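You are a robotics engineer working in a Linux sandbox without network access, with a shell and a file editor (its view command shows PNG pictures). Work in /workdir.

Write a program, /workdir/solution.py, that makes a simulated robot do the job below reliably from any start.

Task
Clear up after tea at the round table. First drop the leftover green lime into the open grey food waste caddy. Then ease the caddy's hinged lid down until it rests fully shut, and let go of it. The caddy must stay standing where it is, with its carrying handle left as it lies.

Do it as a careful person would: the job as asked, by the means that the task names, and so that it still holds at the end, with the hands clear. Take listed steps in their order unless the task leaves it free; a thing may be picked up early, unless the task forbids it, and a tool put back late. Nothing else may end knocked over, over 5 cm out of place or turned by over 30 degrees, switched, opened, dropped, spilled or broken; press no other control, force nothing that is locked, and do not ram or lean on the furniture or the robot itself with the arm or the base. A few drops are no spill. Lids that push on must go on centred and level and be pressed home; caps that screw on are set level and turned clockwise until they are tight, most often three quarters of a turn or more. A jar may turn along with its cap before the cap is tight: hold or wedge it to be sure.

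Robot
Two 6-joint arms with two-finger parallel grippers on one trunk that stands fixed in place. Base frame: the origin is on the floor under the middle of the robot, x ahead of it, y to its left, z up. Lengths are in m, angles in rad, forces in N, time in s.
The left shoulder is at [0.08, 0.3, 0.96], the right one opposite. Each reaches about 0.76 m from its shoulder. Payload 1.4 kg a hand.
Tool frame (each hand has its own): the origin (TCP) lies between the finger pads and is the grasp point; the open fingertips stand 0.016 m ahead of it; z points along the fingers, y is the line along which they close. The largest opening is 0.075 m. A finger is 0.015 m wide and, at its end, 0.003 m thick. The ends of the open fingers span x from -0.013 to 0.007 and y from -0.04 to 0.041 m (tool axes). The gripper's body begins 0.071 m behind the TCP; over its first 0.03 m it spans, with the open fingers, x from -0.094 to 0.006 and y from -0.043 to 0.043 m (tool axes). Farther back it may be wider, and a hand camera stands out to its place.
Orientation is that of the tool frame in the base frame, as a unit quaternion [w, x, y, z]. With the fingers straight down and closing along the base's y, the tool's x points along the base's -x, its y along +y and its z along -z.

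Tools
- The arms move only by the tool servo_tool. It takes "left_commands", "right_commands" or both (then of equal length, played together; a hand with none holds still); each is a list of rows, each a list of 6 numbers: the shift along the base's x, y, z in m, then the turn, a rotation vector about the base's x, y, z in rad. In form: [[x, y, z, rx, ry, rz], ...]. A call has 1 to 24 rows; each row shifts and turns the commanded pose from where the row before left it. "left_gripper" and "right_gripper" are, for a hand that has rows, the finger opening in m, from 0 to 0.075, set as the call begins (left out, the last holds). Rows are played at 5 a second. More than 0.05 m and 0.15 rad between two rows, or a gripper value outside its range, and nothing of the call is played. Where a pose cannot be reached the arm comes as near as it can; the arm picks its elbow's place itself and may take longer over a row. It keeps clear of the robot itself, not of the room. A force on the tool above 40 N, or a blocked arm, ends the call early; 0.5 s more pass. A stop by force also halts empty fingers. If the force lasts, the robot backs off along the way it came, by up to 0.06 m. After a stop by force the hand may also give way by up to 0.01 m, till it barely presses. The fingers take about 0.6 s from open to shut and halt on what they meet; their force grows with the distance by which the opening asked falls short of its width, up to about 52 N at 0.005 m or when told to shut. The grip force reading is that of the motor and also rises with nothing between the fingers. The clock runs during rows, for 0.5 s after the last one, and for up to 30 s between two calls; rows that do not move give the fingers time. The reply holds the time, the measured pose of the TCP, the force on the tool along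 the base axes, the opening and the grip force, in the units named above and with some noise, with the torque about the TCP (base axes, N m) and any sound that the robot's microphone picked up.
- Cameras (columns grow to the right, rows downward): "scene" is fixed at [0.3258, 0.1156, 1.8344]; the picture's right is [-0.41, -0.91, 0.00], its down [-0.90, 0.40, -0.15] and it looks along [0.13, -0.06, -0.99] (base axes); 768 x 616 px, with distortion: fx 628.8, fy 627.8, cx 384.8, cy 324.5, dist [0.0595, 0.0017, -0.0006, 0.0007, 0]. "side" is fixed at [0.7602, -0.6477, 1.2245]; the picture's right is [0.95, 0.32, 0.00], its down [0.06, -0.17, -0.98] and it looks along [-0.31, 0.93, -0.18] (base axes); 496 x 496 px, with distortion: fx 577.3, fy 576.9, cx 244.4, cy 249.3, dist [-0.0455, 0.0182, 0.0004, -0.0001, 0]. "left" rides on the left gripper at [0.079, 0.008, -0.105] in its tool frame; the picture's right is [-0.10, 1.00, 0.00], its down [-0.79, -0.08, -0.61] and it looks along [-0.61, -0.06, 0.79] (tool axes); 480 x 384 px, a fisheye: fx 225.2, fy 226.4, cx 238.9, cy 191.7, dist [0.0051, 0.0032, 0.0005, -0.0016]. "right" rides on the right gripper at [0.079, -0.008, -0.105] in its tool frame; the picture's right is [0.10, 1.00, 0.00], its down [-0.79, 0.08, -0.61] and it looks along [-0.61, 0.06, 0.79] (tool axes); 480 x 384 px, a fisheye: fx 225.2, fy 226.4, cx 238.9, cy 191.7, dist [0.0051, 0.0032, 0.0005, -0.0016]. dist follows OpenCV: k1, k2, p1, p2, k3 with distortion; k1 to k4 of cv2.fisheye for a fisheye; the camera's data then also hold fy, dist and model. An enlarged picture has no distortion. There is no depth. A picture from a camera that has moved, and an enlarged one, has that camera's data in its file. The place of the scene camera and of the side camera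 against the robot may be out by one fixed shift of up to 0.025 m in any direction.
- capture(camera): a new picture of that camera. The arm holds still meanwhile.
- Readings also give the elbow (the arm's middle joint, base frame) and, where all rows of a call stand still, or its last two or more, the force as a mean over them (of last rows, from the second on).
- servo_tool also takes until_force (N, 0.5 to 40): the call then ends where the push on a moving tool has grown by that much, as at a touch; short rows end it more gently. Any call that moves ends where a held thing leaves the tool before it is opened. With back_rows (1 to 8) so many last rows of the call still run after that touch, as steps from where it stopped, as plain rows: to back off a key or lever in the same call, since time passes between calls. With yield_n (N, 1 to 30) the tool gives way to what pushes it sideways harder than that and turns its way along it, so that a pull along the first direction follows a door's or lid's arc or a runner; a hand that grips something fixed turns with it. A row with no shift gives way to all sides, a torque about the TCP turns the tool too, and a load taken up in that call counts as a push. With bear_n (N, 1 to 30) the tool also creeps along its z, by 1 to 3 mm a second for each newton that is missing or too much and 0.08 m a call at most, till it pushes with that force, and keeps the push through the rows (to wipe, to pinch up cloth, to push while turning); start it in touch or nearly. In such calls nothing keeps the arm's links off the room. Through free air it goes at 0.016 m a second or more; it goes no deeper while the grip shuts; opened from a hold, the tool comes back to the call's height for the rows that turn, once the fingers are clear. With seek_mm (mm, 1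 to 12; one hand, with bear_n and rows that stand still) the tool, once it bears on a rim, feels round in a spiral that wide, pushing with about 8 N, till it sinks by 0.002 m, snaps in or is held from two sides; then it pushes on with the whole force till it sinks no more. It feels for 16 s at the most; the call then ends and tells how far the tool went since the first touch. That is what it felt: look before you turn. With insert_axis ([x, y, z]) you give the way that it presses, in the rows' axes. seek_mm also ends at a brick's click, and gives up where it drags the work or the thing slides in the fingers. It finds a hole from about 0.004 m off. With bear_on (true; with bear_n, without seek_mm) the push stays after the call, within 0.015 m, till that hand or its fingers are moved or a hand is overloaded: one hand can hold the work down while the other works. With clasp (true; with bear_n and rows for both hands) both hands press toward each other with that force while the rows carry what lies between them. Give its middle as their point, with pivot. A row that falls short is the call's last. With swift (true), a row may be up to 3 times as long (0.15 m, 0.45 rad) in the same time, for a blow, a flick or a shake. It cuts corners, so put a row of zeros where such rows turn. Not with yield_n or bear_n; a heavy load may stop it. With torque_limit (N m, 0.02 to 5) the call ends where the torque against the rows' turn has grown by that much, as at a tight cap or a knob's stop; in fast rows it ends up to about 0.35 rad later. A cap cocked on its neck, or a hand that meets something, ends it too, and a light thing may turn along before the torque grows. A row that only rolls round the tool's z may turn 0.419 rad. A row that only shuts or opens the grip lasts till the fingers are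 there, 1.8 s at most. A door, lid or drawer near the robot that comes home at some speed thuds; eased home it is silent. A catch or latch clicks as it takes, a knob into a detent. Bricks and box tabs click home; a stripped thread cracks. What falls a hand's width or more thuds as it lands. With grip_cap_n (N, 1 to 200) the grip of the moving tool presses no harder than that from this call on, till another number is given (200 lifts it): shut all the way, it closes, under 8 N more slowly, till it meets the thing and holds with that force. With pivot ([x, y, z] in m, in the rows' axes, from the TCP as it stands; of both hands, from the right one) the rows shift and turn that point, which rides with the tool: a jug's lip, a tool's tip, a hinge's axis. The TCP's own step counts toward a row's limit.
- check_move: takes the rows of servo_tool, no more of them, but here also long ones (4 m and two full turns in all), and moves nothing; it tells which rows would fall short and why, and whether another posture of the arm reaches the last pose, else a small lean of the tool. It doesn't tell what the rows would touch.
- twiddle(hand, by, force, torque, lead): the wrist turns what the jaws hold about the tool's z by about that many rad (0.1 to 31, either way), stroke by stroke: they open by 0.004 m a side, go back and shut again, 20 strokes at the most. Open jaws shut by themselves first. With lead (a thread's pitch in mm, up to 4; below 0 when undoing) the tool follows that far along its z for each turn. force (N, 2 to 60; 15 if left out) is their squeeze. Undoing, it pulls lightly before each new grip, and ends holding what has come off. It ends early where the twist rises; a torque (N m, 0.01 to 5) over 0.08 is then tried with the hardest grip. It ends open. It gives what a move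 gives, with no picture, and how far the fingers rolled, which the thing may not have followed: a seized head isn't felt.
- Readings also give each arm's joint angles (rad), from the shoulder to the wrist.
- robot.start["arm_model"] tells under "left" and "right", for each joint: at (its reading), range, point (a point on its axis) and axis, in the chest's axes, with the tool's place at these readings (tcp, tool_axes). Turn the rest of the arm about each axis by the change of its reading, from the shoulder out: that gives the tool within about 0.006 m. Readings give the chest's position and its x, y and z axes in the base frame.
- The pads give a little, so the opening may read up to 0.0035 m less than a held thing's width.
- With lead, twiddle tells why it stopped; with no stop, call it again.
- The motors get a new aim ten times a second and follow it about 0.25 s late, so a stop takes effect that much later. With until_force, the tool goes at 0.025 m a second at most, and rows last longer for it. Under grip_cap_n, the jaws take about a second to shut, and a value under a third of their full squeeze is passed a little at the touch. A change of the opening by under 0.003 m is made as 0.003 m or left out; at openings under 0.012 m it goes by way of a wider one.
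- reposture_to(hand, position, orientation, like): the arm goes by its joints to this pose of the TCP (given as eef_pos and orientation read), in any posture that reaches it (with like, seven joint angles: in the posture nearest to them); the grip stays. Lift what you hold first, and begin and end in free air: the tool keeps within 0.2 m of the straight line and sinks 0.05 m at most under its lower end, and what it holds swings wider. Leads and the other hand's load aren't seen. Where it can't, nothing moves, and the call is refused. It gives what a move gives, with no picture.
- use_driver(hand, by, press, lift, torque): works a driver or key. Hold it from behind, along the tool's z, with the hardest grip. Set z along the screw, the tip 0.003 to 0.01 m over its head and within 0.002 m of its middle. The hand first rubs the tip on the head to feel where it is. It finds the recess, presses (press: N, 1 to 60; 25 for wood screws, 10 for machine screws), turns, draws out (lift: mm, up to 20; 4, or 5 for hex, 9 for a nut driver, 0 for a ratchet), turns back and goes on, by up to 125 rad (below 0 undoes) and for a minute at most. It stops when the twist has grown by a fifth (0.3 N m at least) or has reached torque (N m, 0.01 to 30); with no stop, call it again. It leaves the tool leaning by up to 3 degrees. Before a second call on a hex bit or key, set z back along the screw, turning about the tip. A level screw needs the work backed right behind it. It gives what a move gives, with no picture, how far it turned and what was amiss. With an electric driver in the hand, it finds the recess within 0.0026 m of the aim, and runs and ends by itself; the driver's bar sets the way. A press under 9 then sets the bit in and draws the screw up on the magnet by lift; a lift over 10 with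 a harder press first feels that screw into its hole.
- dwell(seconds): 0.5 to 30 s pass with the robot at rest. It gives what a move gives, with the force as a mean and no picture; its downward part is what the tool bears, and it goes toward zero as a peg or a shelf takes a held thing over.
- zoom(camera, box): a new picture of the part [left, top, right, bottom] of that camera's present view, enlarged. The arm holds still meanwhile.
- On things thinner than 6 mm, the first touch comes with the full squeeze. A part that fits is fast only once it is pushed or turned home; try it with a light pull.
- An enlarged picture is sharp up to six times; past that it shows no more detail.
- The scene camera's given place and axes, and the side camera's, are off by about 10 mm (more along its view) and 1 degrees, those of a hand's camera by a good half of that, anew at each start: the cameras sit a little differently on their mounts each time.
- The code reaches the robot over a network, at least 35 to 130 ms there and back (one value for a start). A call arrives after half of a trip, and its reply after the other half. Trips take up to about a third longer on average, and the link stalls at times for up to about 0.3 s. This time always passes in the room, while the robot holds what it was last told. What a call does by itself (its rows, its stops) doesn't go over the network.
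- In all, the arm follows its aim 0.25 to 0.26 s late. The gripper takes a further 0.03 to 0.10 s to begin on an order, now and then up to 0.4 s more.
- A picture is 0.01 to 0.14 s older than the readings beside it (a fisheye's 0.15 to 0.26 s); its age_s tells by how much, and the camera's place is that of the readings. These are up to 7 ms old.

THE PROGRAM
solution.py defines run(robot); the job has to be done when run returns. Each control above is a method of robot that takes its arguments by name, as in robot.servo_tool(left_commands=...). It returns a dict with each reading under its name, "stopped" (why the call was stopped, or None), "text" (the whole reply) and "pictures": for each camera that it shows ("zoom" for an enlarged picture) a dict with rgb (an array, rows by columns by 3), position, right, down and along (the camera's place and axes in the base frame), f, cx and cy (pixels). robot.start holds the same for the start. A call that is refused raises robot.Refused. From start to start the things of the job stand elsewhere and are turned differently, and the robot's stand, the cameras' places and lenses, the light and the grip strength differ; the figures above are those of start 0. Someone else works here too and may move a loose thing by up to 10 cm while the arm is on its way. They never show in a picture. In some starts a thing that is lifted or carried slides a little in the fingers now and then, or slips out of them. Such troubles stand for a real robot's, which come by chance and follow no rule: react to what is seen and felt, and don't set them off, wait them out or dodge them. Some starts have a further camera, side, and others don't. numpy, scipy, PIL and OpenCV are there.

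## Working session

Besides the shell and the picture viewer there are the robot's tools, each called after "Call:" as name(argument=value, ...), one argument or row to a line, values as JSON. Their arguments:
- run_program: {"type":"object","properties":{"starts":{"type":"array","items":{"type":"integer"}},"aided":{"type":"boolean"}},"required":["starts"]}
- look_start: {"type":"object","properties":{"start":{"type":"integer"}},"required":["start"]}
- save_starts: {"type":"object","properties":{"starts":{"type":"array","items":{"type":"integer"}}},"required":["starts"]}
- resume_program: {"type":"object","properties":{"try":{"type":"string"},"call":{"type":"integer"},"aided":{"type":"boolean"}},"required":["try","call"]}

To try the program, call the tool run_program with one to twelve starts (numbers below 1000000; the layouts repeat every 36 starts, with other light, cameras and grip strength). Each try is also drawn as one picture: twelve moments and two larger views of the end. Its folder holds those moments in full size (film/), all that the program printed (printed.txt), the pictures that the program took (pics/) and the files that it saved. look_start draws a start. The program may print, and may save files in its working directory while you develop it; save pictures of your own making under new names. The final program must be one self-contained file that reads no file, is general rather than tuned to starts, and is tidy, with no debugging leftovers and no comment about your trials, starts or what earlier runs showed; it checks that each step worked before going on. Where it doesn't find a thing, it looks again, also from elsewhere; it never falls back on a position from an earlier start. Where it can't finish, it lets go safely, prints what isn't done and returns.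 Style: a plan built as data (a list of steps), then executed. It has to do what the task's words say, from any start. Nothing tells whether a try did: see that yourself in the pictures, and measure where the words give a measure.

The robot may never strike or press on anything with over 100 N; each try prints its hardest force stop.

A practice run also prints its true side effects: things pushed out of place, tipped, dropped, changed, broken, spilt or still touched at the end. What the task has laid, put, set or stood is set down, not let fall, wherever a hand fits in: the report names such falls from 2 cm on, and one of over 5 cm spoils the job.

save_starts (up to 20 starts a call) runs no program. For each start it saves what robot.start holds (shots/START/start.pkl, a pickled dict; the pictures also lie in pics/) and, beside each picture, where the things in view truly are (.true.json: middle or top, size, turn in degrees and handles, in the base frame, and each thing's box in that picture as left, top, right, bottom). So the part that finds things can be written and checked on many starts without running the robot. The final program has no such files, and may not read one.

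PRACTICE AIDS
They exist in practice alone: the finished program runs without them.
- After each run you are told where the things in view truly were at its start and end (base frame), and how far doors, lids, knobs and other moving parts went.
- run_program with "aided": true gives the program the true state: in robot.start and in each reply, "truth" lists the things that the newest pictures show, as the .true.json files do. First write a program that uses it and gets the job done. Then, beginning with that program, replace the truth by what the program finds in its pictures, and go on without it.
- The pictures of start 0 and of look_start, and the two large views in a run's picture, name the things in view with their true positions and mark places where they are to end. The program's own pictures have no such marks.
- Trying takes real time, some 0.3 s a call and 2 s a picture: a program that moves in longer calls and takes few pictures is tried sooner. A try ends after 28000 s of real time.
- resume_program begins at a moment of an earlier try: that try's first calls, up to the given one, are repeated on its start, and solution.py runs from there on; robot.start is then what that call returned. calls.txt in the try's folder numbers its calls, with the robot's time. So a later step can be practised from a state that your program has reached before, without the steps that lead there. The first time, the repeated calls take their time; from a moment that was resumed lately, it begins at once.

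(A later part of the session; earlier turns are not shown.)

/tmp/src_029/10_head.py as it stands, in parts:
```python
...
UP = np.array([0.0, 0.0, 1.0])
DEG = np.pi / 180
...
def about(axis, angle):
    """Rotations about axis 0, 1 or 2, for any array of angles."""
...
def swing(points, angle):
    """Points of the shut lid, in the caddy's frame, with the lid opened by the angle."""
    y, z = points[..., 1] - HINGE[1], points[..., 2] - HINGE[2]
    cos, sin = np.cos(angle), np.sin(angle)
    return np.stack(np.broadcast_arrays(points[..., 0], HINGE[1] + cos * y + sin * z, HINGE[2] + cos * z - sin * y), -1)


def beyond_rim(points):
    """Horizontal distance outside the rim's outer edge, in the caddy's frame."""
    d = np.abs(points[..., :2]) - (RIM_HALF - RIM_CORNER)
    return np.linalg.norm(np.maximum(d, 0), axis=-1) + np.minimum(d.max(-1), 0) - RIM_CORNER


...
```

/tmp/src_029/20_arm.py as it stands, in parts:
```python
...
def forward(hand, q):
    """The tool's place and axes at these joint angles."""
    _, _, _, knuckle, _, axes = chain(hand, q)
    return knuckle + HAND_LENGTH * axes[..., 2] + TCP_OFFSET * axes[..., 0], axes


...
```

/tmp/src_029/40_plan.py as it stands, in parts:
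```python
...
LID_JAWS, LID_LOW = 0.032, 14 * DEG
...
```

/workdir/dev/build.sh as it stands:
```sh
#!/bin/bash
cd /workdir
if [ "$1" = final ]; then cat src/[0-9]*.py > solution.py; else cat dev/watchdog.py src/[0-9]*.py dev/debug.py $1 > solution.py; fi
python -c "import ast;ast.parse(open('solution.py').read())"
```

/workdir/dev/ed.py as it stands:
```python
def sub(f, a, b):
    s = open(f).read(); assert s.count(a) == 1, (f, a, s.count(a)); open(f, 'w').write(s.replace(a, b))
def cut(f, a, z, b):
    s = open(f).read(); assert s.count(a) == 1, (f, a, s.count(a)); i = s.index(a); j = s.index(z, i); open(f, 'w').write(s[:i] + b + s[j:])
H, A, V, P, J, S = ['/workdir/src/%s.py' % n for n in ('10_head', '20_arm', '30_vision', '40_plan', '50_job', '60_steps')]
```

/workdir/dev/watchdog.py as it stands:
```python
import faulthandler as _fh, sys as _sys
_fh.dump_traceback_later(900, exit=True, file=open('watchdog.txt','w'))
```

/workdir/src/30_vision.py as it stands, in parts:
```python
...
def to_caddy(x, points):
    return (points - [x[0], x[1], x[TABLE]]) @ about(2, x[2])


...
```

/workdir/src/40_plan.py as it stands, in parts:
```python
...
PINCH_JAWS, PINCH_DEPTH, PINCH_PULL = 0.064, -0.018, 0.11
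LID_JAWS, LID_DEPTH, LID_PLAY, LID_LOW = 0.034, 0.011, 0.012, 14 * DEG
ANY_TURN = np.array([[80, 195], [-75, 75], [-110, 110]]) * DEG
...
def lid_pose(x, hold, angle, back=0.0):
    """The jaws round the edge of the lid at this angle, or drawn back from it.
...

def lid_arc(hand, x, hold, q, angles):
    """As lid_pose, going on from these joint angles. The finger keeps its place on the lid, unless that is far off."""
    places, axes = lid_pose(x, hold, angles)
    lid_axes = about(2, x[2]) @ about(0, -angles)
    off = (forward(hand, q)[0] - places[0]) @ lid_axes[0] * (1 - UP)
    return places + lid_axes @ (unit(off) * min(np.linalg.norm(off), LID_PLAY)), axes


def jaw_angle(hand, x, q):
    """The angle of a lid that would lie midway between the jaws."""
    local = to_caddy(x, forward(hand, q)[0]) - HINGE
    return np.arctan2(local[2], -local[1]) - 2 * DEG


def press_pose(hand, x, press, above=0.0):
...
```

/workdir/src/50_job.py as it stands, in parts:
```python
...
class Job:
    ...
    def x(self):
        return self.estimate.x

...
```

```bash
cd /workdir; python - <<'EOF'
exec(open('dev/ed.py').read())
cut(P,"def lid_arc(","def jaw_angle(",'''def lid_arc(hand, x, hold, q, angles):
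    """As lid_pose, going on from these joint angles at the first lid angle.

    A finger that slides under the lid drags the caddy along, so it keeps its place unless that is too far in or out.
    """
    place, (places, axes) = forward(hand, q)[0], lid_pose(x, hold, angles)
    lid_axes = about(2, x[2]) @ about(0, -angles)
    off = (place - places[0]) @ lid_axes[0] * (1 - UP)
    outward = beyond_rim(swing(to_caddy(x, place), -angles[0])) + LID_DEPTH
    share = 1 / max(1, outward / 0.012, -outward / 0.003)
    return places[1:] + lid_axes[1:] @ (share * off), axes[1:]


''')
sub(P,"LID_JAWS, LID_DEPTH, LID_PLAY, LID_LOW = 0.034, 0.011, 0.012, 14 * DEG","LID_JAWS, LID_DEPTH, LID_LOW = 0.034, 0.011, 14 * DEG")
EOF
export OMP_NUM_THREADS=1 OPENBLAS_NUM_THREADS=1; (timeout 500 python dev/mock.py $(seq 0 17) & timeout 500 python dev/mock.py $(seq 18 35); wait) | awk '{r=""; for(i=1;i<=NF;i++) if($i ~ /^rest/) r=r" "$i; if ($2 ~ /^t[0-9]/) printf "%s:%s%s | ", $1,$8,r; else print}'; dev/build.sh
```

```text
18:0.22 rest3.8 | 0:0.25 rest3.2 | 19:0.23 rest4.1 | 1:0.29 rest4.4 | 20:0.26 rest3.5 | 2:0.25 rest3.7 | 21:0.24 rest3.4 | 3:0.19 rest3.7 | 22:0.28 rest3.9 | 4:0.24 rest3.4 | 23:0.31 rest4.5 | 5:0.23 rest3.5 | 24:0.25 rest3.5 | 6:0.26 rest2.5 | 25:0.21 rest3.2 | 7:0.23 rest3.2 | 26:0.25 rest3.0 | 8:0.24 rest4.1 | 27:0.23 rest3.6 | 9:0.23 rest5.6 | 28:0.25 rest3.2 | 10:0.24 rest2.9 | 11:0.19 rest3.6 | 29:0.25 rest3.8 | 12:0.24 rest3.3 | 30:0.26 rest3.0 | 13:0.22 rest3.8 | 31:0.28 rest3.5 | 14:0.23 rest3.5 | 32:0.25 rest2.5 | 33:0.28 rest3.5 | 15:0.26 rest5.2 | 16:0.15 rest3.3 | 34:0.20 rest3.9 | 35:0.13 rest3.5 | 17:0.27 rest3.5 | 
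```

Call:
run_program(
  starts=[17,89,125,61,67,3],
  aided=true,
)

```text
start 17: the program ran to its end; ended at 170 s after 96 calls; force stops 0; side effects: none; picture: runs/033_start17/film.png
truly, at the start (base frame, m): lime middle [0.451, 0.07, 0.744], turned -42.0 degrees; food waste caddy middle [0.593, -0.155, 0.819], turned 16.0 degrees; food waste caddy lid middle [0.558, -0.029, 1.004], turned to 108.0 degrees (shut 0.0, open 108.0); food waste caddy handle middle [0.568, -0.065, 0.878], turned to -94.0 degrees (shut -94.0, open 94.0); cornflower teacup middle [0.784, -0.265, 0.754], turned -59.0 degrees
truly, at the end (base frame, m): lime middle [0.632, -0.126, 0.749], turned 81.0 degrees; food waste caddy middle [0.593, -0.154, 0.819], turned 16.0 degrees; food waste caddy lid middle [0.593, -0.155, 0.92], turned to -0.0 degrees (shut 0.0, open 108.0); food waste caddy handle middle [0.568, -0.063, 0.878], turned to -94.0 degrees (shut -94.0, open 94.0); cloth-bound book middle [0.057, -0.627, 1.0], turned 134.0 degrees; cloth-bound book middle [0.087, -0.66, 1.006], turned 134.0 degrees; cloth-bound book middle [0.024, -0.594, 0.995], turned 137.0 degrees
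truly, parts that move: food waste caddy lid turns from 0 (shut) to 108 (open) degrees: 108 at the start, -0 to 108 on the way, -0 at the end; food waste caddy handle turns from -94 (shut) to 94 (open) degrees: -94 at the start, -94 to -94 on the way, -94 at the end
The lime is in the caddy, and the lid is shut.

start 89: the program ran to its end; ended at 176 s after 96 calls; force stops 0; side effects: none; picture: runs/033_start89/film.png
truly, at the start (base frame, m): lime middle [0.451, 0.07, 0.744], turned -42.0 degrees; food waste caddy middle [0.593, -0.155, 0.819], turned 16.0 degrees; food waste caddy lid middle [0.558, -0.029, 1.004], turned to 108.0 degrees (shut 0.0, open 108.0); food waste caddy handle middle [0.568, -0.065, 0.878], turned to -94.0 degrees (shut -94.0, open 94.0); cornflower teacup middle [0.784, -0.265, 0.754], turned -59.0 degrees
truly, at the end (base frame, m): lime middle [0.658, -0.186, 0.751], turned 170.0 degrees; food waste caddy middle [0.594, -0.157, 0.819], turned 16.0 degrees; food waste caddy lid middle [0.594, -0.158, 0.92], turned to -0.0 degrees (shut 0.0, open 108.0); food waste caddy handle middle [0.569, -0.067, 0.878], turned to -94.0 degrees (shut -94.0, open 94.0); cloth-bound book middle [0.057, -0.627, 1.0], turned 134.0 degrees; cloth-bound book middle [0.087, -0.66, 1.006], turned 134.0 degrees; cloth-bound book middle [0.024, -0.594, 0.995], turned 137.0 degrees; cloth-bound book middle [0.121, -0.691, 1.011], turned 134.0 degrees; cloth-bound book middle [0.153, -0.724, 1.017], turned 135.0 degrees
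truly, parts that move: food waste caddy lid turns from 0 (shut) to 108 (open) degrees: 108 at the start, -0 to 108 on the way, -0 at the end; food waste caddy handle turns from -94 (shut) to 94 (open) degrees: -94 at the start, -94 to -94 on the way, -94 at the end
The lime is in the caddy, and the lid is shut.

start 125: the program ran to its end; ended at 341 s after 223 calls; force stops 0; side effects: none; picture: runs/033_start125/film.png
truly, at the start (base frame, m): lime middle [0.451, 0.07, 0.744], turned -42.0 degrees; food waste caddy middle [0.593, -0.155, 0.819], turned 16.0 degrees; food waste caddy lid middle [0.558, -0.029, 1.004], turned to 108.0 degrees (shut 0.0, open 108.0); food waste caddy handle middle [0.568, -0.065, 0.878], turned to -94.0 degrees (shut -94.0, open 94.0); cornflower teacup middle [0.784, -0.265, 0.754], turned -59.0 degrees
truly, at the end (base frame, m): lime middle [0.664, -0.187, 0.751], turned -161.0 degrees; food waste caddy middle [0.595, -0.157, 0.819], turned 16.0 degrees; food waste caddy lid middle [0.595, -0.158, 0.92], turned to -0.0 degrees (shut 0.0, open 108.0); food waste caddy handle middle [0.569, -0.067, 0.878], turned to -94.0 degrees (shut -94.0, open 94.0); cloth-bound book middle [0.057, -0.627, 1.0], turned 134.0 degrees; cloth-bound book middle [0.024, -0.594, 0.995], turned 137.0 degrees; cloth-bound book middle [0.087, -0.66, 1.006], turned 134.0 degrees; cloth-bound book middle [0.153, -0.724, 1.017], turned 135.0 degrees
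truly, parts that move: food waste caddy lid turns from 0 (shut) to 108 (open) degrees: 108 at the start, -0 to 108 on the way, -0 at the end; food waste caddy handle turns from -94 (shut) to 94 (open) degrees: -94 at the start, -94 to -94 on the way, -94 at the end
Could not see that the lime is in the caddy: the lime is not in sight.
Could not find the lime and the cups: the lime is not in sight.
Could not find the lime and the cups: the lime is not in sight.
Could not see that the lime is in the caddy: the lime is not in sight.
The lime is in the caddy, and the lid is shut.

start 61: the program ran to its end; ended at 184 s after 107 calls; force stops 0; side effects: none; picture: runs/033_start61/film.png
truly, at the start (base frame, m): lime middle [0.402, 0.121, 0.744], turned -116.0 degrees; food waste caddy middle [0.503, -0.018, 0.819], turned 31.0 degrees; food waste caddy lid middle [0.437, 0.095, 1.004], turned to 108.0 degrees (shut 0.0, open 108.0); food waste caddy handle middle [0.455, 0.063, 0.878], turned to -94.0 degrees (shut -94.0, open 94.0); cornflower teacup middle [0.657, -0.137, 0.754], turned -59.0 degrees
truly, at the end (base frame, m): lime middle [0.445, -0.031, 0.749], turned 23.0 degrees; food waste caddy middle [0.503, -0.018, 0.819], turned 30.0 degrees; food waste caddy lid middle [0.503, -0.019, 0.92], turned to -0.0 degrees (shut 0.0, open 108.0); food waste caddy handle middle [0.455, 0.063, 0.878], turned to -94.0 degrees (shut -94.0, open 94.0); cornflower teacup middle [0.657, -0.137, 0.754], turned -59.0 degrees; cloth-bound book middle [0.057, -0.627, 1.0], turned 134.0 degrees; cloth-bound book middle [0.024, -0.594, 0.995], turned 137.0 degrees; cloth-bound book middle [0.087, -0.66, 1.006], turned 134.0 degrees;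 cloth-bound book middle [0.121, -0.691, 1.011], turned 134.0 degrees; cloth-bound book middle [0.153, -0.724, 1.017], turned 135.0 degrees
truly, parts that move: food waste caddy lid turns from 0 (shut) to 108 (open) degrees: 108 at the start, -0 to 108 on the way, -0 at the end; food waste caddy handle turns from -94 (shut) to 94 (open) degrees: -94 at the start, -94 to -94 on the way, -94 at the end
The lime is in the caddy, and the lid is shut.

start 67: the program ran to its end; ended at 184 s after 96 calls; force stops 0; side effects: none; picture: runs/033_start67/film.png
truly, at the start (base frame, m): lime middle [0.411, 0.013, 0.744], turned 136.0 degrees; food waste caddy middle [0.532, -0.106, 0.819], turned -44.0 degrees; food waste caddy lid middle [0.622, -0.012, 1.004], turned to 108.0 degrees (shut 0.0, open 108.0); cornflower teacup middle [0.679, -0.256, 0.754], turned -59.0 degrees; food waste caddy handle middle [0.597, -0.039, 0.878], turned to -94.0 degrees (shut -94.0, open 94.0)
truly, at the end (base frame, m): lime middle [0.533, -0.098, 0.748], turned 145.0 degrees; food waste caddy middle [0.531, -0.106, 0.819], turned -44.0 degrees; food waste caddy lid middle [0.531, -0.107, 0.92], turned to -0.0 degrees (shut 0.0, open 108.0); cornflower teacup middle [0.679, -0.256, 0.754], turned -59.0 degrees; food waste caddy handle middle [0.597, -0.039, 0.878], turned to -94.0 degrees (shut -94.0, open 94.0); cloth-bound book middle [0.057, -0.627, 1.0], turned 134.0 degrees; cloth-bound book middle [0.024, -0.594, 0.995], turned 137.0 degrees; cloth-bound book middle [0.087, -0.66, 1.006], turned 134.0 degrees; cloth-bound book middle [0.121, -0.691, 1.011], turned 134.0 degrees; cloth-bound book middle [0.153, -0.724, 1.017], turned 135.0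 degrees
truly, parts that move: food waste caddy lid turns from 0 (shut) to 108 (open) degrees: 108 at the start, -0 to 108 on the way, -0 at the end; food waste caddy handle turns from -94 (shut) to 94 (open) degrees: -94 at the start, -94 to -94 on the way, -94 at the end
The lime is in the caddy, and the lid is shut.

start 3: the program ran to its end; ended at 175 s after 98 calls; force stops 0; side effects: none; picture: runs/033_start3/film.png
truly, at the start (base frame, m): lime middle [0.437, -0.015, 0.744], turned -163.0 degrees; food waste caddy middle [0.548, -0.139, 0.819], turned 26.0 degrees; food waste caddy lid middle [0.491, -0.022, 1.004], turned to 108.0 degrees (shut 0.0, open 108.0); food waste caddy handle middle [0.507, -0.055, 0.878], turned to -94.0 degrees (shut -94.0, open 94.0); cornflower teacup middle [0.723, -0.283, 0.754], turned -59.0 degrees
truly, at the end (base frame, m): lime middle [0.574, -0.105, 0.748], turned 96.0 degrees; food waste caddy middle [0.548, -0.139, 0.819], turned 26.0 degrees; food waste caddy lid middle [0.548, -0.14, 0.92], turned to -0.0 degrees (shut 0.0, open 108.0); food waste caddy handle middle [0.507, -0.055, 0.878], turned to -94.0 degrees (shut -94.0, open 94.0); cornflower teacup middle [0.723, -0.283, 0.754], turned -59.0 degrees; cloth-bound book middle [0.059, -0.63, 0.995], turned 137.0 degrees
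truly, parts that move: food waste caddy lid turns from 0 (shut) to 108 (open) degrees: 108 at the start, -0 to 108 on the way, -0 at the end; food waste caddy handle turns from -94 (shut) to 94 (open) degrees: -94 at the start, -94 to -94 on the way, -94 at the end
The lime is in the caddy, and the lid is shut.
```

```bash
cd /workdir; python dev/summ.py 033
```

```text
start3 | s73 f96 l59 r64 s72 f93 r63 s72 f66 r68 s79 s71 s71 r65 s71 r63 s72 f68 r62 s74 r64 s68 f86 r65 s68 f87 r65 s75 s76 r91 s70 | lid 87.3 56.2 26.7 10.7 3.3 2.5 | Fz 4.3 | 39:drop_ thud; 94:press click
start17 | s66 f81 l63 r73 s67 r69 s67 r76 s64 s66 s66 r57 s66 r56 s66 r65 s73 f86 r46 s71 f85 r53 s72 f88 r60 s72 s75 r85 s71 | lid 86.0 56.2 27.0 10.0 2.9 2.6 | Fz 2.3 | 38:drop_ caddy moved 0,2; 38:drop_ thud; 92:press click
start61 | s68 f83 l64 r68 s67 l63 s67 l71 s73 s71 s70 r63 s71 r65 s68 r63 s71 f73 r51 s58 f86 r61 s63 f79 r56 s60 s64 r95 s65 | lid 85.5 55.4 26.5 10.0 3.4 2.5 | Fz 2.8 | 47:drop_ thud; 103:press click
start67 | s68 l72 r66 s70 r60 s70 r60 s70 s68 s68 f89 l57 s69 l54 s71 l61 s73 l70 s59 f72 l66 s65 f79 l64 s64 s67 r78 s66 | lid 84.9 53.9 24.7 10.3 9.9 3.1 2.6 | Fz 2.6 | 37:drop_ thud; 92:press click
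start89 | s75 f83 l60 r59 s74 l70 s74 l59 s75 s75 s76 r54 s76 r49 s75 r63 s78 f81 r52 s61 f70 r62 s76 f87 r54 s78 s83 r91 s87 | lid 85.4 54.6 26.0 10.2 2.5 | Fz 3.8 | 38:drop_ caddy moved 1,-2; 38:drop_ thud; 92:press click
start125 | s72 l63 r68 s72 l73 s72 l!00 s75 s74 s74 s73 s74 s73 s73 f82 r61 s73 r58 s73 r60 s64 f76 r!39 s72 f72 r65 s62 f!64 r61 s65 s70 r87 s83 | lid 85.1 56.1 27.2 10.6 3.0 2.6 | Fz 2.5 | 37:drop_ caddy moved 2,-2; 37:drop_ thud; <Could not see that the lime is in the caddy: the lime is not in sig>; <Could not find the lime and the cups: the lime is not in sight.>; <Could not find the lime and the cups: the lime is not in sight.>; <Could not see that the lime is in the caddy: the lime is not in sig>; 219:press click
```

```bash
cd /workdir; ls; wc -l src/*; ls runs | tail -10; cat runs/033_start125/log.txt | head -150
```

```text
__pycache__
dev
pics
runs
shots
solution.py
src
start0
  108 src/10_head.py
   86 src/20_arm.py
  539 src/30_vision.py
  270 src/40_plan.py
  188 src/50_job.py
  277 src/60_steps.py
 1468 total
032_start61
032_start67
032_start70
032_start94
033_start125
033_start17
033_start3
033_start61
033_start67
033_start89
## step make_room
1 t1.4 rows4 d[-40.  51.   1.] l [0.356 0.353 0.884] op 0.075 Fz -0.1 lid 108.0 [0.593, -0.155, 0.819] [0.451, 0.07, 0.744]   
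      err [-0.2  1.1 -1.2] [ 0.1  0.   0.3 -0.3 -0.2  0.2]
2 t2.7 ['right_commands'] l [0.356 0.353 0.884] op 0.075 Fz -0.1 lid 108.0 [0.593, -0.155, 0.819] [0.451, 0.07, 0.744]   
      err [-0.  -1.3 -1.7] [-0.2  0.2  0.1 -0.3  0.2  0.1]
## step find_caddy
4 t3.8 left l [0.356 0.353 0.884] op 0.075 Fz -0.5 lid 108.0 [0.593, -0.155, 0.819] [0.451, 0.07, 0.744]   
6 t4.9 right l [0.356 0.353 0.884] op 0.075 Fz 0.3 lid 108.0 [0.593, -0.155, 0.819] [0.451, 0.07, 0.744]   
   fit left fingl True match 0.86 n 97 lid 108.0 tcp in caddy [-194.  353.  159.] shift [0. 0. 0.] sd [1060.5 1018.6    6.8]
   fit right fingr True match 0.72 n 103 lid 108.0 tcp in caddy [-193. -354.  158.] shift [0. 0. 0.] sd [1061.  1018.5    6.8]
8 t6.8 scene l [0.356 0.353 0.884] op 0.075 Fz 0.1 lid 108.0 [0.593, -0.155, 0.819] [0.451, 0.07, 0.744]   
   fit scene caddy True match 0.72 n 226 lid 108.8 
10 t10.5 scene l [0.356 0.353 0.884] op 0.075 Fz -0.1 lid 108.0 [0.593, -0.155, 0.819] [0.451, 0.07, 0.744]   
   lime scene True [0.449 0.064 0.747] [(0.023, 0.89)]
   lime left True [0.45  0.062 0.747] [(0.031, 0.64), (0.054, 0.84)]
12 t12.6 scene l [0.356 0.353 0.884] op 0.075 Fz 0.2 lid 108.0 [0.593, -0.155, 0.819] [0.451, 0.07, 0.744]   
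   lime scene True [0.45  0.062 0.747] [(0.023, 0.89)]
   lime right True [0.455 0.058 0.747] [(0.025, 0.63), (0.044, 0.77), (0.088, 0.51)]
   fit left caddy True match 0.63 n 88 lid 108.7 tcp in caddy [-91. 551. 161.] shift [-4.  -8.5 -0.2] sd [6.4 4.3 4.6]
   fit right caddy True match 0.68 n 133 lid 108.8 tcp in caddy [-279. -117.  158.] shift [10.1  2.5  0.7] sd [2.2 3.8 2.5]
## step survey_table
14 t15.4 scene l [0.356 0.353 0.884] op 0.075 Fz 0.6 lid 108.0 [0.593, -0.155, 0.819] [0.451, 0.07, 0.744]   
   fit scene caddy True match 0.72 n 226 lid 108.8 
16 t17.5 scene l [0.356 0.353 0.884] op 0.075 Fz -0.3 lid 108.0 [0.593, -0.155, 0.819] [0.451, 0.07, 0.744]   
18 t18.7 scene l [0.356 0.353 0.884] op 0.075 Fz 0.2 lid 108.0 [0.593, -0.155, 0.819] [0.451, 0.07, 0.744]   
   lime scene True [0.45  0.066 0.747] [(0.023, 0.89)]
## step draw_lime_near
## step pick_up_lime
   plan left 0.53 [ 2.692  0.007 -0.001 -0.001]
   plan right 0.40 [ 2.736  0.092  0.214 -0.002]
19 t24.3 rows11 d[  59. -266.  -68.] l [0.417 0.088 0.823] op 0.075 Fz 1.5 lid 108.0 [0.593, -0.155, 0.819] [0.451, 0.07, 0.744]   
      err [-0.4 -1.1 -0.1] [ 0.1  0.2 -0.4  0.4  0.6 -0.1]
21 t25.3 left l [0.417 0.088 0.823] op 0.075 Fz 2.0 lid 108.0 [0.593, -0.155, 0.819] [0.451, 0.07, 0.744]   
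23 t26.4 scene l [0.417 0.088 0.823] op 0.075 Fz 1.2 lid 108.0 [0.593, -0.155, 0.819] [0.451, 0.07, 0.744]   
   lime scene True [0.453 0.066 0.747] [(0.02, 0.65)]
   lime left True [0.451 0.067 0.746] [(0.044, 0.46), (0.047, 0.5), (0.102, 0.82)]
   fit left caddy True match 0.73 n 27 lid 108.7 tcp in caddy [-100.  281.  104.] shift [ 1.3  2.2 -0.8] sd [4.  3.5 3.3]
   lime left True [0.45  0.072 0.746] [(0.044, 0.46), (0.047, 0.5), (0.102, 0.82)]
25 t28.4 scene l [0.417 0.088 0.823] op 0.075 Fz 1.0 lid 108.0 [0.593, -0.155, 0.819] [0.451, 0.07, 0.744]   
   fit scene caddy True match 0.72 n 226 lid 108.8 
26 t31.4 rows7 d[ 17.  -9. -44.] l [0.43  0.081 0.777] op 0.075 Fz 0.7 lid 108.0 [0.593, -0.155, 0.819] [0.451, 0.07, 0.744]   
      err [0.8 0.2 1.2] [ 0.1 -0.3  0.3 -0.4 -0.1 -0.1]
28 t32.5 left l [0.43  0.081 0.777] op 0.075 Fz 1.6 lid 108.0 [0.593, -0.155, 0.819] [0.451, 0.07, 0.744]   
30 t33.6 scene l [0.43  0.081 0.777] op 0.075 Fz 1.0 lid 108.0 [0.593, -0.155, 0.819] [0.451, 0.07, 0.744]   
   lime scene False [0.45  0.072 0.746] [(0.008, 0.42)]
   fit left caddy False match 0.00 n 21 lid 108.8 tcp in caddy [-89. 271.  59.] shift [0. 0. 0.] sd [4.4 3.9 3.7]
   fit left caddy False match 0.00 n 21 lid 108.8 tcp in caddy [-89. 271.  59.] shift [0. 0. 0.] sd [10.9 10.8 11. ]
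   fit left caddy False match 0.00 n 21 lid 108.8 tcp in caddy [-89. 271.  59.] shift [0. 0. 0.] sd [4.4 3.9 3.7]
   lime left True [0.454 0.072 0.746] [(0.029, 0.44), (0.042, 0.36), (0.047, 0.5), (0.117, 0.71)]
31 t36.0 rows8 d[ 18.  -7. -38.] l [0.446 0.073 0.742] op 0.075 Fz 4.1 lid 108.0 [0.593, -0.155, 0.819] [0.451, 0.07, 0.744]   
      err [-0.9  0.4  2.5] [-0.1 -0.5  0.2  0.3 -0.2 -0.1]
32 t39.2 rows7 d[0. 0. 0.] l [0.449 0.07  0.742] op 0.0453 Fz 2.4 lid 108.0 [0.593, -0.155, 0.819] [0.45, 0.069, 0.744]   
33 t41.1 rows7 d[-35.  22.  80.] l [0.413 0.092 0.812] op 0.0453 Fz -1.7 lid 108.0 [0.593, -0.155, 0.819] [0.414, 0.091, 0.813]   
      err [-5.6  3.7 -6.9] [ 0.   0.6  0.4  0.7 -0.1 -0. ]
## step drop_lime
34 t46.1 rows18 d[ 154. -254.  186.] l [ 0.565 -0.16   1.002] op 0.0453 Fz 0.6 lid 108.0 [0.593, -0.155, 0.819] [0.558, -0.162, 1.003]   
      err [3.  0.7 1. ] [ 0.2  0.6 -1.  -0.  -0.2  1. ]
36 t47.2 scene l [ 0.565 -0.16   1.002] op 0.0453 Fz 0.1 lid 108.0 [0.593, -0.155, 0.819] [0.559, -0.162, 1.003]   
   fit scene caddy True match 0.75 n 196 lid 108.8 
37 t51.0 rows7 d[0. 0. 0.] l [ 0.564 -0.159  1.   ] op 0.075 Fz 0.5 lid 108.0 [0.595, -0.157, 0.819] [0.664, -0.188, 0.751] thud  
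## step check_lime
39 t52.1 scene l [ 0.564 -0.159  1.   ] op 0.075 Fz -0.7 lid 108.0 [0.595, -0.157, 0.819] [0.664, -0.188, 0.751]   
   lime scene False [0.454 0.072 0.746] [(0.03, 0.76)]
   plan left -0.08 [ 2.125  0.442  1.912 -0.026  0.026  0.32 ]
   plan right 0.80 [ 2.685 -0.168  1.92  -0.028 -0.034  0.366]
40 t58.3 rows24 d[-214.  510. -112.] l [0.355 0.35  0.889] op 0.075 Fz -0.5 lid 108.0 [0.595, -0.157, 0.819] [0.664, -0.188, 0.751]   
      err [-2.  -2.6  4.1] [-0.3 -1.2  0.5  0.2 -0.1 -1.1]
41 t62.7 rows17 d[264.  92.  85.] r [ 0.618 -0.263  0.974] op 0.075 Fz -1.1 lid 108.0 [0.595, -0.157, 0.819] [0.664, -0.188, 0.751]   
      err [0.1 0.9 0.7] [ 0.  -0.5  1.  -1.  -0.3 -0.1]
43 t63.8 right r [ 0.618 -0.263  0.974] op 0.075 Fz -1.6 lid 108.0 [0.595, -0.157, 0.819] [0.664, -0.188, 0.751]   
   lime right False [0.454 0.072 0.746] [(0.048, 0.67), (0.064, 0.41), (0.113, 0.75)]
45 t64.9 scene r [ 0.618 -0.263  0.974] op 0.075 Fz -1.5 lid 108.0 [0.595, -0.157, 0.819] [0.664, -0.188, 0.751]   
   lime scene False [0.454 0.072 0.746] [(0.029, 0.77)]
   plan left 0.73 [ 2.564 -0.153 -1.92  -0.289  0.039  0.379]
   plan right 0.94 [ 3.183 -0.267  1.136 -0.224 -0.023  0.3  ]
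46 t68.1 rows10 d[-202.  -23.  -75.] r [ 0.421 -0.285  0.901] op 0.075 Fz 2.0 lid 108.0 [0.595, -0.157, 0.819] [0.664, -0.188, 0.751]   
      err [-1.6  1.1  0. ] [ 0.2 -0.2  0.3  0.   0.2  0.2]
48 t69.3 right r [ 0.421 -0.285  0.901] op 0.075 Fz 1.3 lid 108.0 [0.595, -0.157, 0.819] [0.664, -0.188, 0.751]   
   lime right False [0.454 0.072 0.746] [(0.075, 0.76), (0.019, 0.69)]
50 t70.5 scene r [ 0.421 -0.285  0.901] op 0.075 Fz 1.9 lid 108.0 [0.595, -0.157, 0.819] [0.664, -0.188, 0.751]   
   lime scene False [0.454 0.072 0.746] [(0.029, 0.79)]
   plan left 0.93 [ 2.773  0.379 -1.92  -0.03   0.32   0.344]
   plan right 0.64 [ 2.592  0.316 -1.92  -0.038  0.26   0.204]
51 t73.4 rows11 d[-61. -71. -10.] r [ 0.359 -0.354  0.883] op 0.075 Fz 0.0 lid 108.0 [0.595, -0.157, 0.819] [0.664, -0.188, 0.751]   
      err [ 2.4 -0.9 -1.3] [-0.2  0.5 -0.4 -0.2 -0.2 -0. ]
52 t77.0 rows15 d[ 155. -187.   44.] l [0.509 0.165 0.936] op 0.075 Fz -0.7 lid 108.0 [0.595, -0.157, 0.819] [0.664, -0.188, 0.751]   
      err [5.3 0.4 0.4] [ 0.   0.8 -1.4  0.2 -0.3 -0. ]
54 t78.0 left l [0.509 0.165 0.936] op 0.075 Fz -0.7 lid 108.0 [0.595, -0.157, 0.819] [0.664, -0.188, 0.751]   
   lime left False [0.454 0.072 0.746] []
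56 t79.2 scene l [0.51  0.165 0.936] op 0.075 Fz -0.2 lid 108.0 [0.595, -0.157, 0.819] [0.664, -0.188, 0.751]   
   lime scene False [0.454 0.072 0.746] [(0.029, 0.77)]
   plan left -inf [1.837 0.99  1.917 0.21  0.04  0.204]
   plan right -inf [1.91  1.045 1.92  0.21  0.04  0.206]
   plan left -inf [ 1.779 -1.103 -1.837 -0.04  -0.24   0.224]
   plan right 0.75 [ 2.58  -0.111 -1.92  -0.04  -0.242  0.329]
57 t83.1 rows15 d[-159.  191.  -48.] l [0.352 0.351 0.885] op 0.075 Fz 0.1 lid 108.0 [0.595, -0.157, 0.819] [0.664, -0.188, 0.751]   
      err [-4.6 -0.6  0.1] [-0.1 -0.7  0.9  0.1 -0.2  0.1]
58 t87.0 rows17 d[306.  17.  71.] r [ 0.665 -0.34   0.962] op 0.075 Fz 1.9 lid 108.0 [0.595, -0.157, 0.819] [0.664, -0.188, 0.751]   
      err [ 3.7 -0.   4.2] [ 0.   0.3 -0.9 -0.2  0.1 -0.1]
60 t88.1 right r [ 0.665 -0.34   0.961] op 0.075 Fz 0.8 lid 108.0 [0.595, -0.157, 0.819] [0.664, -0.188, 0.751]   
   lime right False [0.454 0.072 0.746] [(0.048, 0.39)]
62 t89.2 scene r [ 0.665 -0.34   0.961] op 0.075 Fz 1.1 lid 108.0 [0.595, -0.157, 0.819] [0.664, -0.188, 0.751]   
   lime scene False [0.454 0.072 0.746] [(0.029, 0.76)]
## Could not see that the lime is in the caddy: the lime is not in sight.
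## step survey_table
64 t90.4 scene r [ 0.665 -0.339  0.961] op 0.075 Fz 0.8 lid 108.0 [0.595, -0.157, 0.819] [0.664, -0.188, 0.751]   
   fit scene caddy True match 0.74 n 211 lid 108.8 
66 t92.4 scene r [ 0.665 -0.34   0.961] op 0.075 Fz 1.3 lid 108.0 [0.595, -0.157, 0.819] [0.664, -0.188, 0.751]   
68 t93.6 scene r [ 0.665 -0.34   0.961] op 0.075 Fz 0.6 lid 108.0 [0.595, -0.157, 0.819] [0.664, -0.188, 0.751]   
   lime scene False [0.454 0.072 0.746] [(0.03, 0.75)]
   plan left -0.27 [ 2.182  0.426  1.92  -0.04   0.03   0.316]
   plan right 0.84 [ 2.658 -0.147  1.92  -0.039 -0.007  0.389]
69 t97.7 rows15 d[-77.  51.   7.] r [ 0.591 -0.287  0.958] op 0.075 Fz 2.9 lid 108.0 [0.595, -0.157, 0.819] [0.664, -0.188, 0.751]   
70 t101.3 rows15 d[13. 44. 34.] r [ 0.602 -0.243  0.99 ] op 0.075 Fz -1.9 lid 108.0 [0.595, -0.157, 0.819] [0.664, -0.188, 0.751]   
      err [-5.5  0.2 -8.5] [ 0.1 -2.   5.1 -2.9  0.4  0.2]
72 t102.3 right r [ 0.602 -0.243  0.99 ] op 0.075 Fz -0.6 lid 108.0 [0.595, -0.157, 0.819] [0.664, -0.188, 0.751]   
   lime right False [0.454 0.072 0.746] [(0.052, 0.57), (0.068, 0.39), (0.105, 0.75)]
74 t103.5 scene r [ 0.602 -0.243  0.99 ] op 0.075 Fz -0.6 lid 108.0 [0.595, -0.157, 0.819] [0.664, -0.188, 0.751]   
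   lime scene False [0.454 0.072 0.746] [(0.03, 0.75)]
   plan left 0.73 [ 2.56  -0.174 -1.92  -0.29   0.038  0.371]
   plan right 0.95 [ 3.119 -0.206  0.606 -0.266 -0.026  0.305]
75 t107.1 rows13 d[-183.  -36.  -76.] r [ 0.42  -0.279  0.923] op 0.075 Fz 0.7 lid 108.0 [0.595, -0.157, 0.819] [0.664, -0.188, 0.751]   
      err [0.9 0.3 5.5] [-0.3  0.1 -1.2  1.2 -1.  -0.5]
77 t108.2 right r [ 0.42  -0.279  0.923] op 0.075 Fz 1.2 lid 108.0 [0.595, -0.157, 0.819] [0.664, -0.188, 0.751]   
   lime right False [0.454 0.072 0.746] [(0.044, 0.49), (0.079, 0.41)]
79 t109.3 scene r [ 0.42  -0.279  0.923] op 0.075 Fz 1.1 lid 108.0 [0.595, -0.157, 0.819] [0.664, -0.188, 0.751]   
   lime scene False [0.454 0.072 0.746] [(0.029, 0.78)]
   plan left 0.93 [ 2.783  0.399 -1.92  -0.028  0.319  0.349]
   plan right 0.68 [ 2.54   0.371 -1.92  -0.04   0.252  0.207]
80 t111.5 rows7 d[-59. -76. -35.] r [ 0.359 -0.352  0.884] op 0.075 Fz 0.4 lid 108.0 [0.595, -0.157, 0.819] [0.664, -0.188, 0.751]   
      err [ 2.2  0.3 -0.4] [ 0.2  0.1 -0.1 -0.4  0.1  0.1]
81 t115.1 rows15 d[ 160. -196.   52.] l [0.509 0.16  0.941] op 0.075 Fz -1.1 lid 108.0 [0.595, -0.157, 0.819] [0.664, -0.188, 0.751]   
      err [4.3 0.1 0.2] [-0.2  0.6 -1.3  0.3 -0.8 -0.2]
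83 t116.1 left l [0.509 0.16  0.941] op 0.075 Fz -1.0 lid 108.0 [0.595, -0.157, 0.819] [0.664, -0.188, 0.751]   
   lime left False [0.454 0.072 0.746] []
85 t117.2 scene l [0.509 0.16  0.941] op 0.075 Fz 0.0 lid 108.0 [0.595, -0.157, 0.819] [0.664, -0.188, 0.751]   
   lime scene False [0.454 0.072 0.746] [(0.029, 0.77)]
   plan left -inf [1.837 0.99  1.917 0.21  0.04  0.204]
   plan right -inf [1.892 1.031 1.92  0.21  0.04  0.202]
   plan left -inf [ 1.906 -0.987 -1.92  -0.04  -0.24   0.253]
   plan right 0.73 [ 2.684 -0.321 -1.92  -0.039 -0.261  0.291]
86 t121.1 rows15 d[-158.  196.  -52.] l [0.354 0.352 0.886] op 0.075 Fz 0.2 lid 108.0 [0.595, -0.157, 0.819] [0.664, -0.188, 0.751]   
      err [-2.7 -0.   0.8] [-0.1  0.  -0.1  0.7 -0.3 -0.2]
87 t125.1 rows17 d[302.  17.  46.] r [ 0.659 -0.34   0.935] op 0.075 Fz -2.1 lid 108.0 [0.595, -0.157, 0.819] [0.664, -0.188, 0.751]   
      err [ 1.8 -0.   2.6] [-0.   0.  -0.4 -0.  -0.1 -0.2]
89 t126.1 right r [ 0.659 -0.34   0.936] op 0.075 Fz -0.5 lid 108.0 [0.595, -0.157, 0.819] [0.664, -0.188, 0.751]   
   lime right False [0.454 0.072 0.746] [(0.047, 0.39)]
91 t127.3 scene r [ 0.659 -0.34   0.936] op 0.075 Fz -0.7 lid 108.0 [0.595, -0.157, 0.819] [0.664, -0.188, 0.751]   
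   lime scene False [0.454 0.072 0.746] [(0.029, 0.77)]
## Could not find the lime and the cups: the lime is not in sight.
```

```bash
cd /workdir; cat src/10_head.py src/20_arm.py
```

```text
"""Drop the lime into the food waste caddy, ease its lid down and press it shut.

One estimate holds the caddy's pose together with the errors of the cameras and of the arms'
joint readings. Each picture refines it by matching the known outlines of the caddy and of the
fingers. Moves are planned on a model of the arms that is kept clear of the things on the table.
"""
import copy

import cv2
import numpy as np
from scipy.ndimage import binary_fill_holes
from scipy.spatial.distance import cdist
from scipy.spatial.transform import Rotation

UP = np.array([0.0, 0.0, 1.0])
DEG = np.pi / 180
HANDS = {"left": 1.0, "right": -1.0}

# The things of the job. The caddy's frame: origin on the table under its middle, y to the hinge.
TABLE_Z = 0.725
LIME_RADIUS, LIME_Z = 0.024, 0.022
CUP_RADIUS, CUP_HEIGHT = 0.041, 0.059
RIM_HALF, RIM_CORNER, RIM_Z, RIM_WIDTH, RIM_DEPTH = np.array([0.108, 0.095]), 0.04, 0.188, 0.0084, 0.009
WALL_TOP, WALL_FOOT = 0.0062, 0.021
LID_THICK, LID_OPEN, LID_ON_CATCH = 0.0125, 108 * DEG, 2.5 * DEG
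HINGE = np.array([0.0, 0.095, 0.189])
HANDLE_HALF, HANDLE_BACK, HANDLE_Z, HANDLE_RADIUS = 0.113, 0.126, 0.156, 0.008


class Failed(Exception):
    """A step could not be done."""


# ---------------------------------------------------------------- geometry

def unit(v):
    return v / np.maximum(np.linalg.norm(v, axis=-1, keepdims=True), 1e-12)


def turn(vector):
    return Rotation.from_rotvec(vector).as_matrix()


def turn_between(start, end):
    return Rotation.from_matrix(end @ np.swapaxes(start, -1, -2)).as_rotvec()


def about(axis, angle):
    """Rotations about axis 0, 1 or 2, for any array of angles."""
    angle = np.asarray(angle, float)
    i, j = (axis + 1) % 3, (axis + 2) % 3
    matrix = np.zeros(angle.shape + (3, 3))
    matrix[..., axis, axis] = 1.0
    matrix[..., i, i] = matrix[..., j, j] = np.cos(angle)
    matrix[..., j, i] = np.sin(angle)
    matrix[..., i, j] = -np.sin(angle)
    return matrix


def rim_ring(inset, z):
    """Points round the caddy's rounded rectangle, set in from the rim's outer edge."""
    points = []
    for quarter, signs in enumerate([(1, 1), (-1, 1), (-1, -1), (1, -1)]):
        angles = (quarter + np.linspace(0, 1, 6)) * np.pi / 2
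        points.append((RIM_HALF - RIM_CORNER) * signs
                      + (RIM_CORNER - inset) * np.column_stack([np.cos(angles), np.sin(angles)]))
    ring = np.vstack(points)
    return np.column_stack([ring, np.full(len(ring), z)])


def swing(points, angle):
    """Points of the shut lid, in the caddy's frame, with the lid opened by the angle."""
    y, z = points[..., 1] - HINGE[1], points[..., 2] - HINGE[2]
    cos, sin = np.cos(angle), np.sin(angle)
    return np.stack(np.broadcast_arrays(points[..., 0], HINGE[1] + cos * y + sin * z, HINGE[2] + cos * z - sin * y), -1)


def beyond_rim(points):
    """Horizontal distance outside the rim's outer edge, in the caddy's frame."""
    d = np.abs(points[..., :2]) - (RIM_HALF - RIM_CORNER)
    return np.linalg.norm(np.maximum(d, 0), axis=-1) + np.minimum(d.max(-1), 0) - RIM_CORNER


def slab_distance(sideways, z, low, high):
    upright = np.maximum(low - z, z - high)
    return (np.hypot(np.maximum(sideways, 0), np.maximum(upright, 0))
            + np.minimum(np.maximum(sideways, upright), 0))


def body_distance(points, hollow=False):
    sideways, z = beyond_rim(points), points[..., 2]
    wall, rim = sideways + np.interp(z, [0, RIM_Z], [WALL_FOOT, WALL_TOP]), sideways
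    if hollow:
        wall, rim = np.maximum(wall, WALL_TOP - RIM_WIDTH - wall), np.maximum(rim, -RIM_WIDTH - rim)
    return np.minimum(slab_distance(wall, z, 0, RIM_Z), slab_distance(rim, z, RIM_Z - RIM_DEPTH, RIM_Z))


def handle_distance(points):
    x, y = np.abs(points[..., 0]) - HANDLE_HALF, points[..., 1] - HANDLE_BACK
    leg = np.hypot(x, np.maximum(np.maximum(y, -HANDLE_BACK - y), 0))
    return np.hypot(np.minimum(leg, np.hypot(y, np.maximum(x, 0))), points[..., 2] - HANDLE_Z) - HANDLE_RADIUS


def lid_distance(points, angle):
    shut = swing(points, -angle)
    return slab_distance(beyond_rim(shut), shut[..., 2], HINGE[2], HINGE[2] + LID_THICK)


# ---------------------------------------------------------------- the arms

UPPER_ARM, FOREARM, FOREARM_BEND = 0.264, 0.2522, 0.2402
WRIST_LENGTH, HAND_LENGTH, TCP_OFFSET = 0.074, 0.1666, 0.044
JOINT_LOW = np.array([-1.4, -1.536, 0.035, -1.536, -1.536, -2.059])
JOINT_HIGH = np.array([1.4, 2.059, 3.054, 1.536, 1.536, 2.059])
EASY_LOW, EASY_HIGH = JOINT_LOW + [0.2, 0.2, 0.7, 0.2, 0.2, 0.2], JOINT_HIGH - 0.2
PLATE_FRONT, PLATE_TOP = 0.175, 0.865
FULLY_OPEN = 0.075
FINGERTIP, CAMERA = np.array([0.0, 0.0, 0.013]), np.array([0.079, 0.0, -0.105])
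STIFFNESS = np.array([80.0, 80.0, 80.0, 10.0, 10.0, 10.0])
FRICTION = np.array([0.16, 0.6, 0.42, 0.4, 0.33, 0.3]) * DEG
LEVER = np.array([0.6, 0.6, 0.45, 0.3, 0.22, 0.12])

# Balls [x, y, z, radius] in the tool's frame; a finger's y counts from its inner face.
FINGER_BALLS = np.array(
    [[x, radius, z, radius] for z, radius, xs in [
        (0.013, 0.002, (0.004, -0.003)), (0.003, 0.0026, (0.004, -0.010)),
        (-0.008, 0.0035, (0.003, -0.008, -0.019)), (-0.020, 0.0055, (0.002, -0.014, -0.029)),
        (-0.034, 0.0085, (-0.001, -0.020, -0.038)), (-0.054, 0.012, (-0.005, -0.027, -0.05, -0.07))] for x in xs])
HAND_BALLS = np.array(
    [[x, y, -0.078, 0.016] for x in (-0.008, -0.032, -0.056, -0.080) for y in (-0.03, 0.0, 0.03)]
    + [[-0.044, 0.0, z, 0.034] for z in (-0.105, -0.135, -0.165)]
    + [[-0.082, 0.0, -0.102, 0.02], [0.015, 0.0, -0.107, 0.008], [0.045, 0.0, -0.107, 0.008],
       [0.084, 0.0, -0.112, 0.021]])
FINGERS = 2 * len(FINGER_BALLS)


def shoulder_axis(hand):
    return np.array([0.06, 0.3 * HANDS[hand], 0.96])


def read_joints(reply, hand):
    """The six joint angles, with the same signs for both arms."""
    a, side = reply[hand + "_joint angles"], HANDS[hand]
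    return np.array([-side * a[0], a[1], a[3], a[4], -side * (a[5] - np.pi / 2), -side * a[6]])


def chain(hand, q):
    """Shoulder, elbow, wrist and knuckle, and the axes of the wrist and of the tool."""
    yawed = about(2, q[..., 0])
    shoulder = shoulder_axis(hand) + 0.02 * yawed[..., 0]
    elbow = shoulder + UPPER_ARM * (yawed @ about(1, q[..., 1]))[..., 2]
    wrist = elbow + FOREARM * (yawed @ about(1, q[..., 1] + q[..., 2] - FOREARM_BEND))[..., 2]
    pitched = yawed @ about(1, q[..., 1:4].sum(-1))
    knuckle = wrist + WRIST_LENGTH * pitched[..., 2]
    return shoulder, elbow, wrist, knuckle, pitched, pitched @ about(0, q[..., 4]) @ about(2, q[..., 5])


def forward(hand, q):
    """The tool's place and axes at these joint angles."""
    _, _, _, knuckle, _, axes = chain(hand, q)
    return knuckle + HAND_LENGTH * axes[..., 2] + TCP_OFFSET * axes[..., 0], axes


def inverse(hand, place, axes):
    """Joint angles for tool poses, and the room left to the joints' ends and to full stretch."""
    knuckle = place - HAND_LENGTH * axes[..., 2] - TCP_OFFSET * axes[..., 0] - shoulder_axis(hand)
    yaw = np.arctan2(knuckle[..., 1], knuckle[..., 0])
    local = about(2, -yaw) @ axes
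    pitch = (np.arctan2(local[..., 0, 2], local[..., 2, 2]) + np.pi / 2) % (2 * np.pi) - np.pi / 2
    out = np.hypot(knuckle[..., 0], knuckle[..., 1]) - 0.02 - WRIST_LENGTH * np.sin(pitch)
    high = knuckle[..., 2] - WRIST_LENGTH * np.cos(pitch)
    span = np.hypot(out, high)
    bend = np.arccos(np.clip((span ** 2 - UPPER_ARM ** 2 - FOREARM ** 2) / (2 * UPPER_ARM * FOREARM), -1, 1))
    lift = np.arctan2(out, high) - np.arctan2(FOREARM * np.sin(bend), UPPER_ARM + FOREARM * np.cos(bend))
    q = np.stack([yaw, lift, bend + FOREARM_BEND, pitch - lift - bend - FOREARM_BEND,
                  -np.arcsin(np.clip(local[..., 1, 2], -1, 1)),
                  np.arctan2(local[..., 1, 0], local[..., 1, 1])], -1)
    room = np.minimum(q - JOINT_LOW, JOINT_HIGH - q).min(-1)
    return q, np.minimum(room, 10 * (UPPER_ARM + FOREARM - span))


def arm_balls(hand, q, opening, load=False):
    """Centres and radii of balls that stand for the arm; the two fingers come first."""
    shoulder, elbow, wrist, knuckle, pitched, axes = chain(hand, q)
    finger = FINGER_BALLS + [0, opening / 2, 0, 0]
    tool = np.vstack([finger, finger * [1, -1, 1, 1], HAND_BALLS] + [[0, 0, 0, 1.2 * LIME_RADIUS]] * load)
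    centres = knuckle[..., None, :] + (tool[:, :3] + [TCP_OFFSET, 0, HAND_LENGTH]) @ np.swapaxes(axes, -1, -2)
    links = [knuckle - 0.055 * pitched[..., 0], wrist, (wrist + knuckle) / 2 - 0.03 * pitched[..., 0]]
    links += [wrist + t * (elbow - wrist) for t in (0.2, 0.4, 0.6, 0.8, 1.0)]
    links += [elbow + t * (shoulder - elbow) for t in (0.25, 0.5, 0.75)]
    return (np.concatenate([centres, np.stack(links, -2)], -2),
            np.concatenate([tool[:, 3], np.full(len(links), 0.047)]))
```

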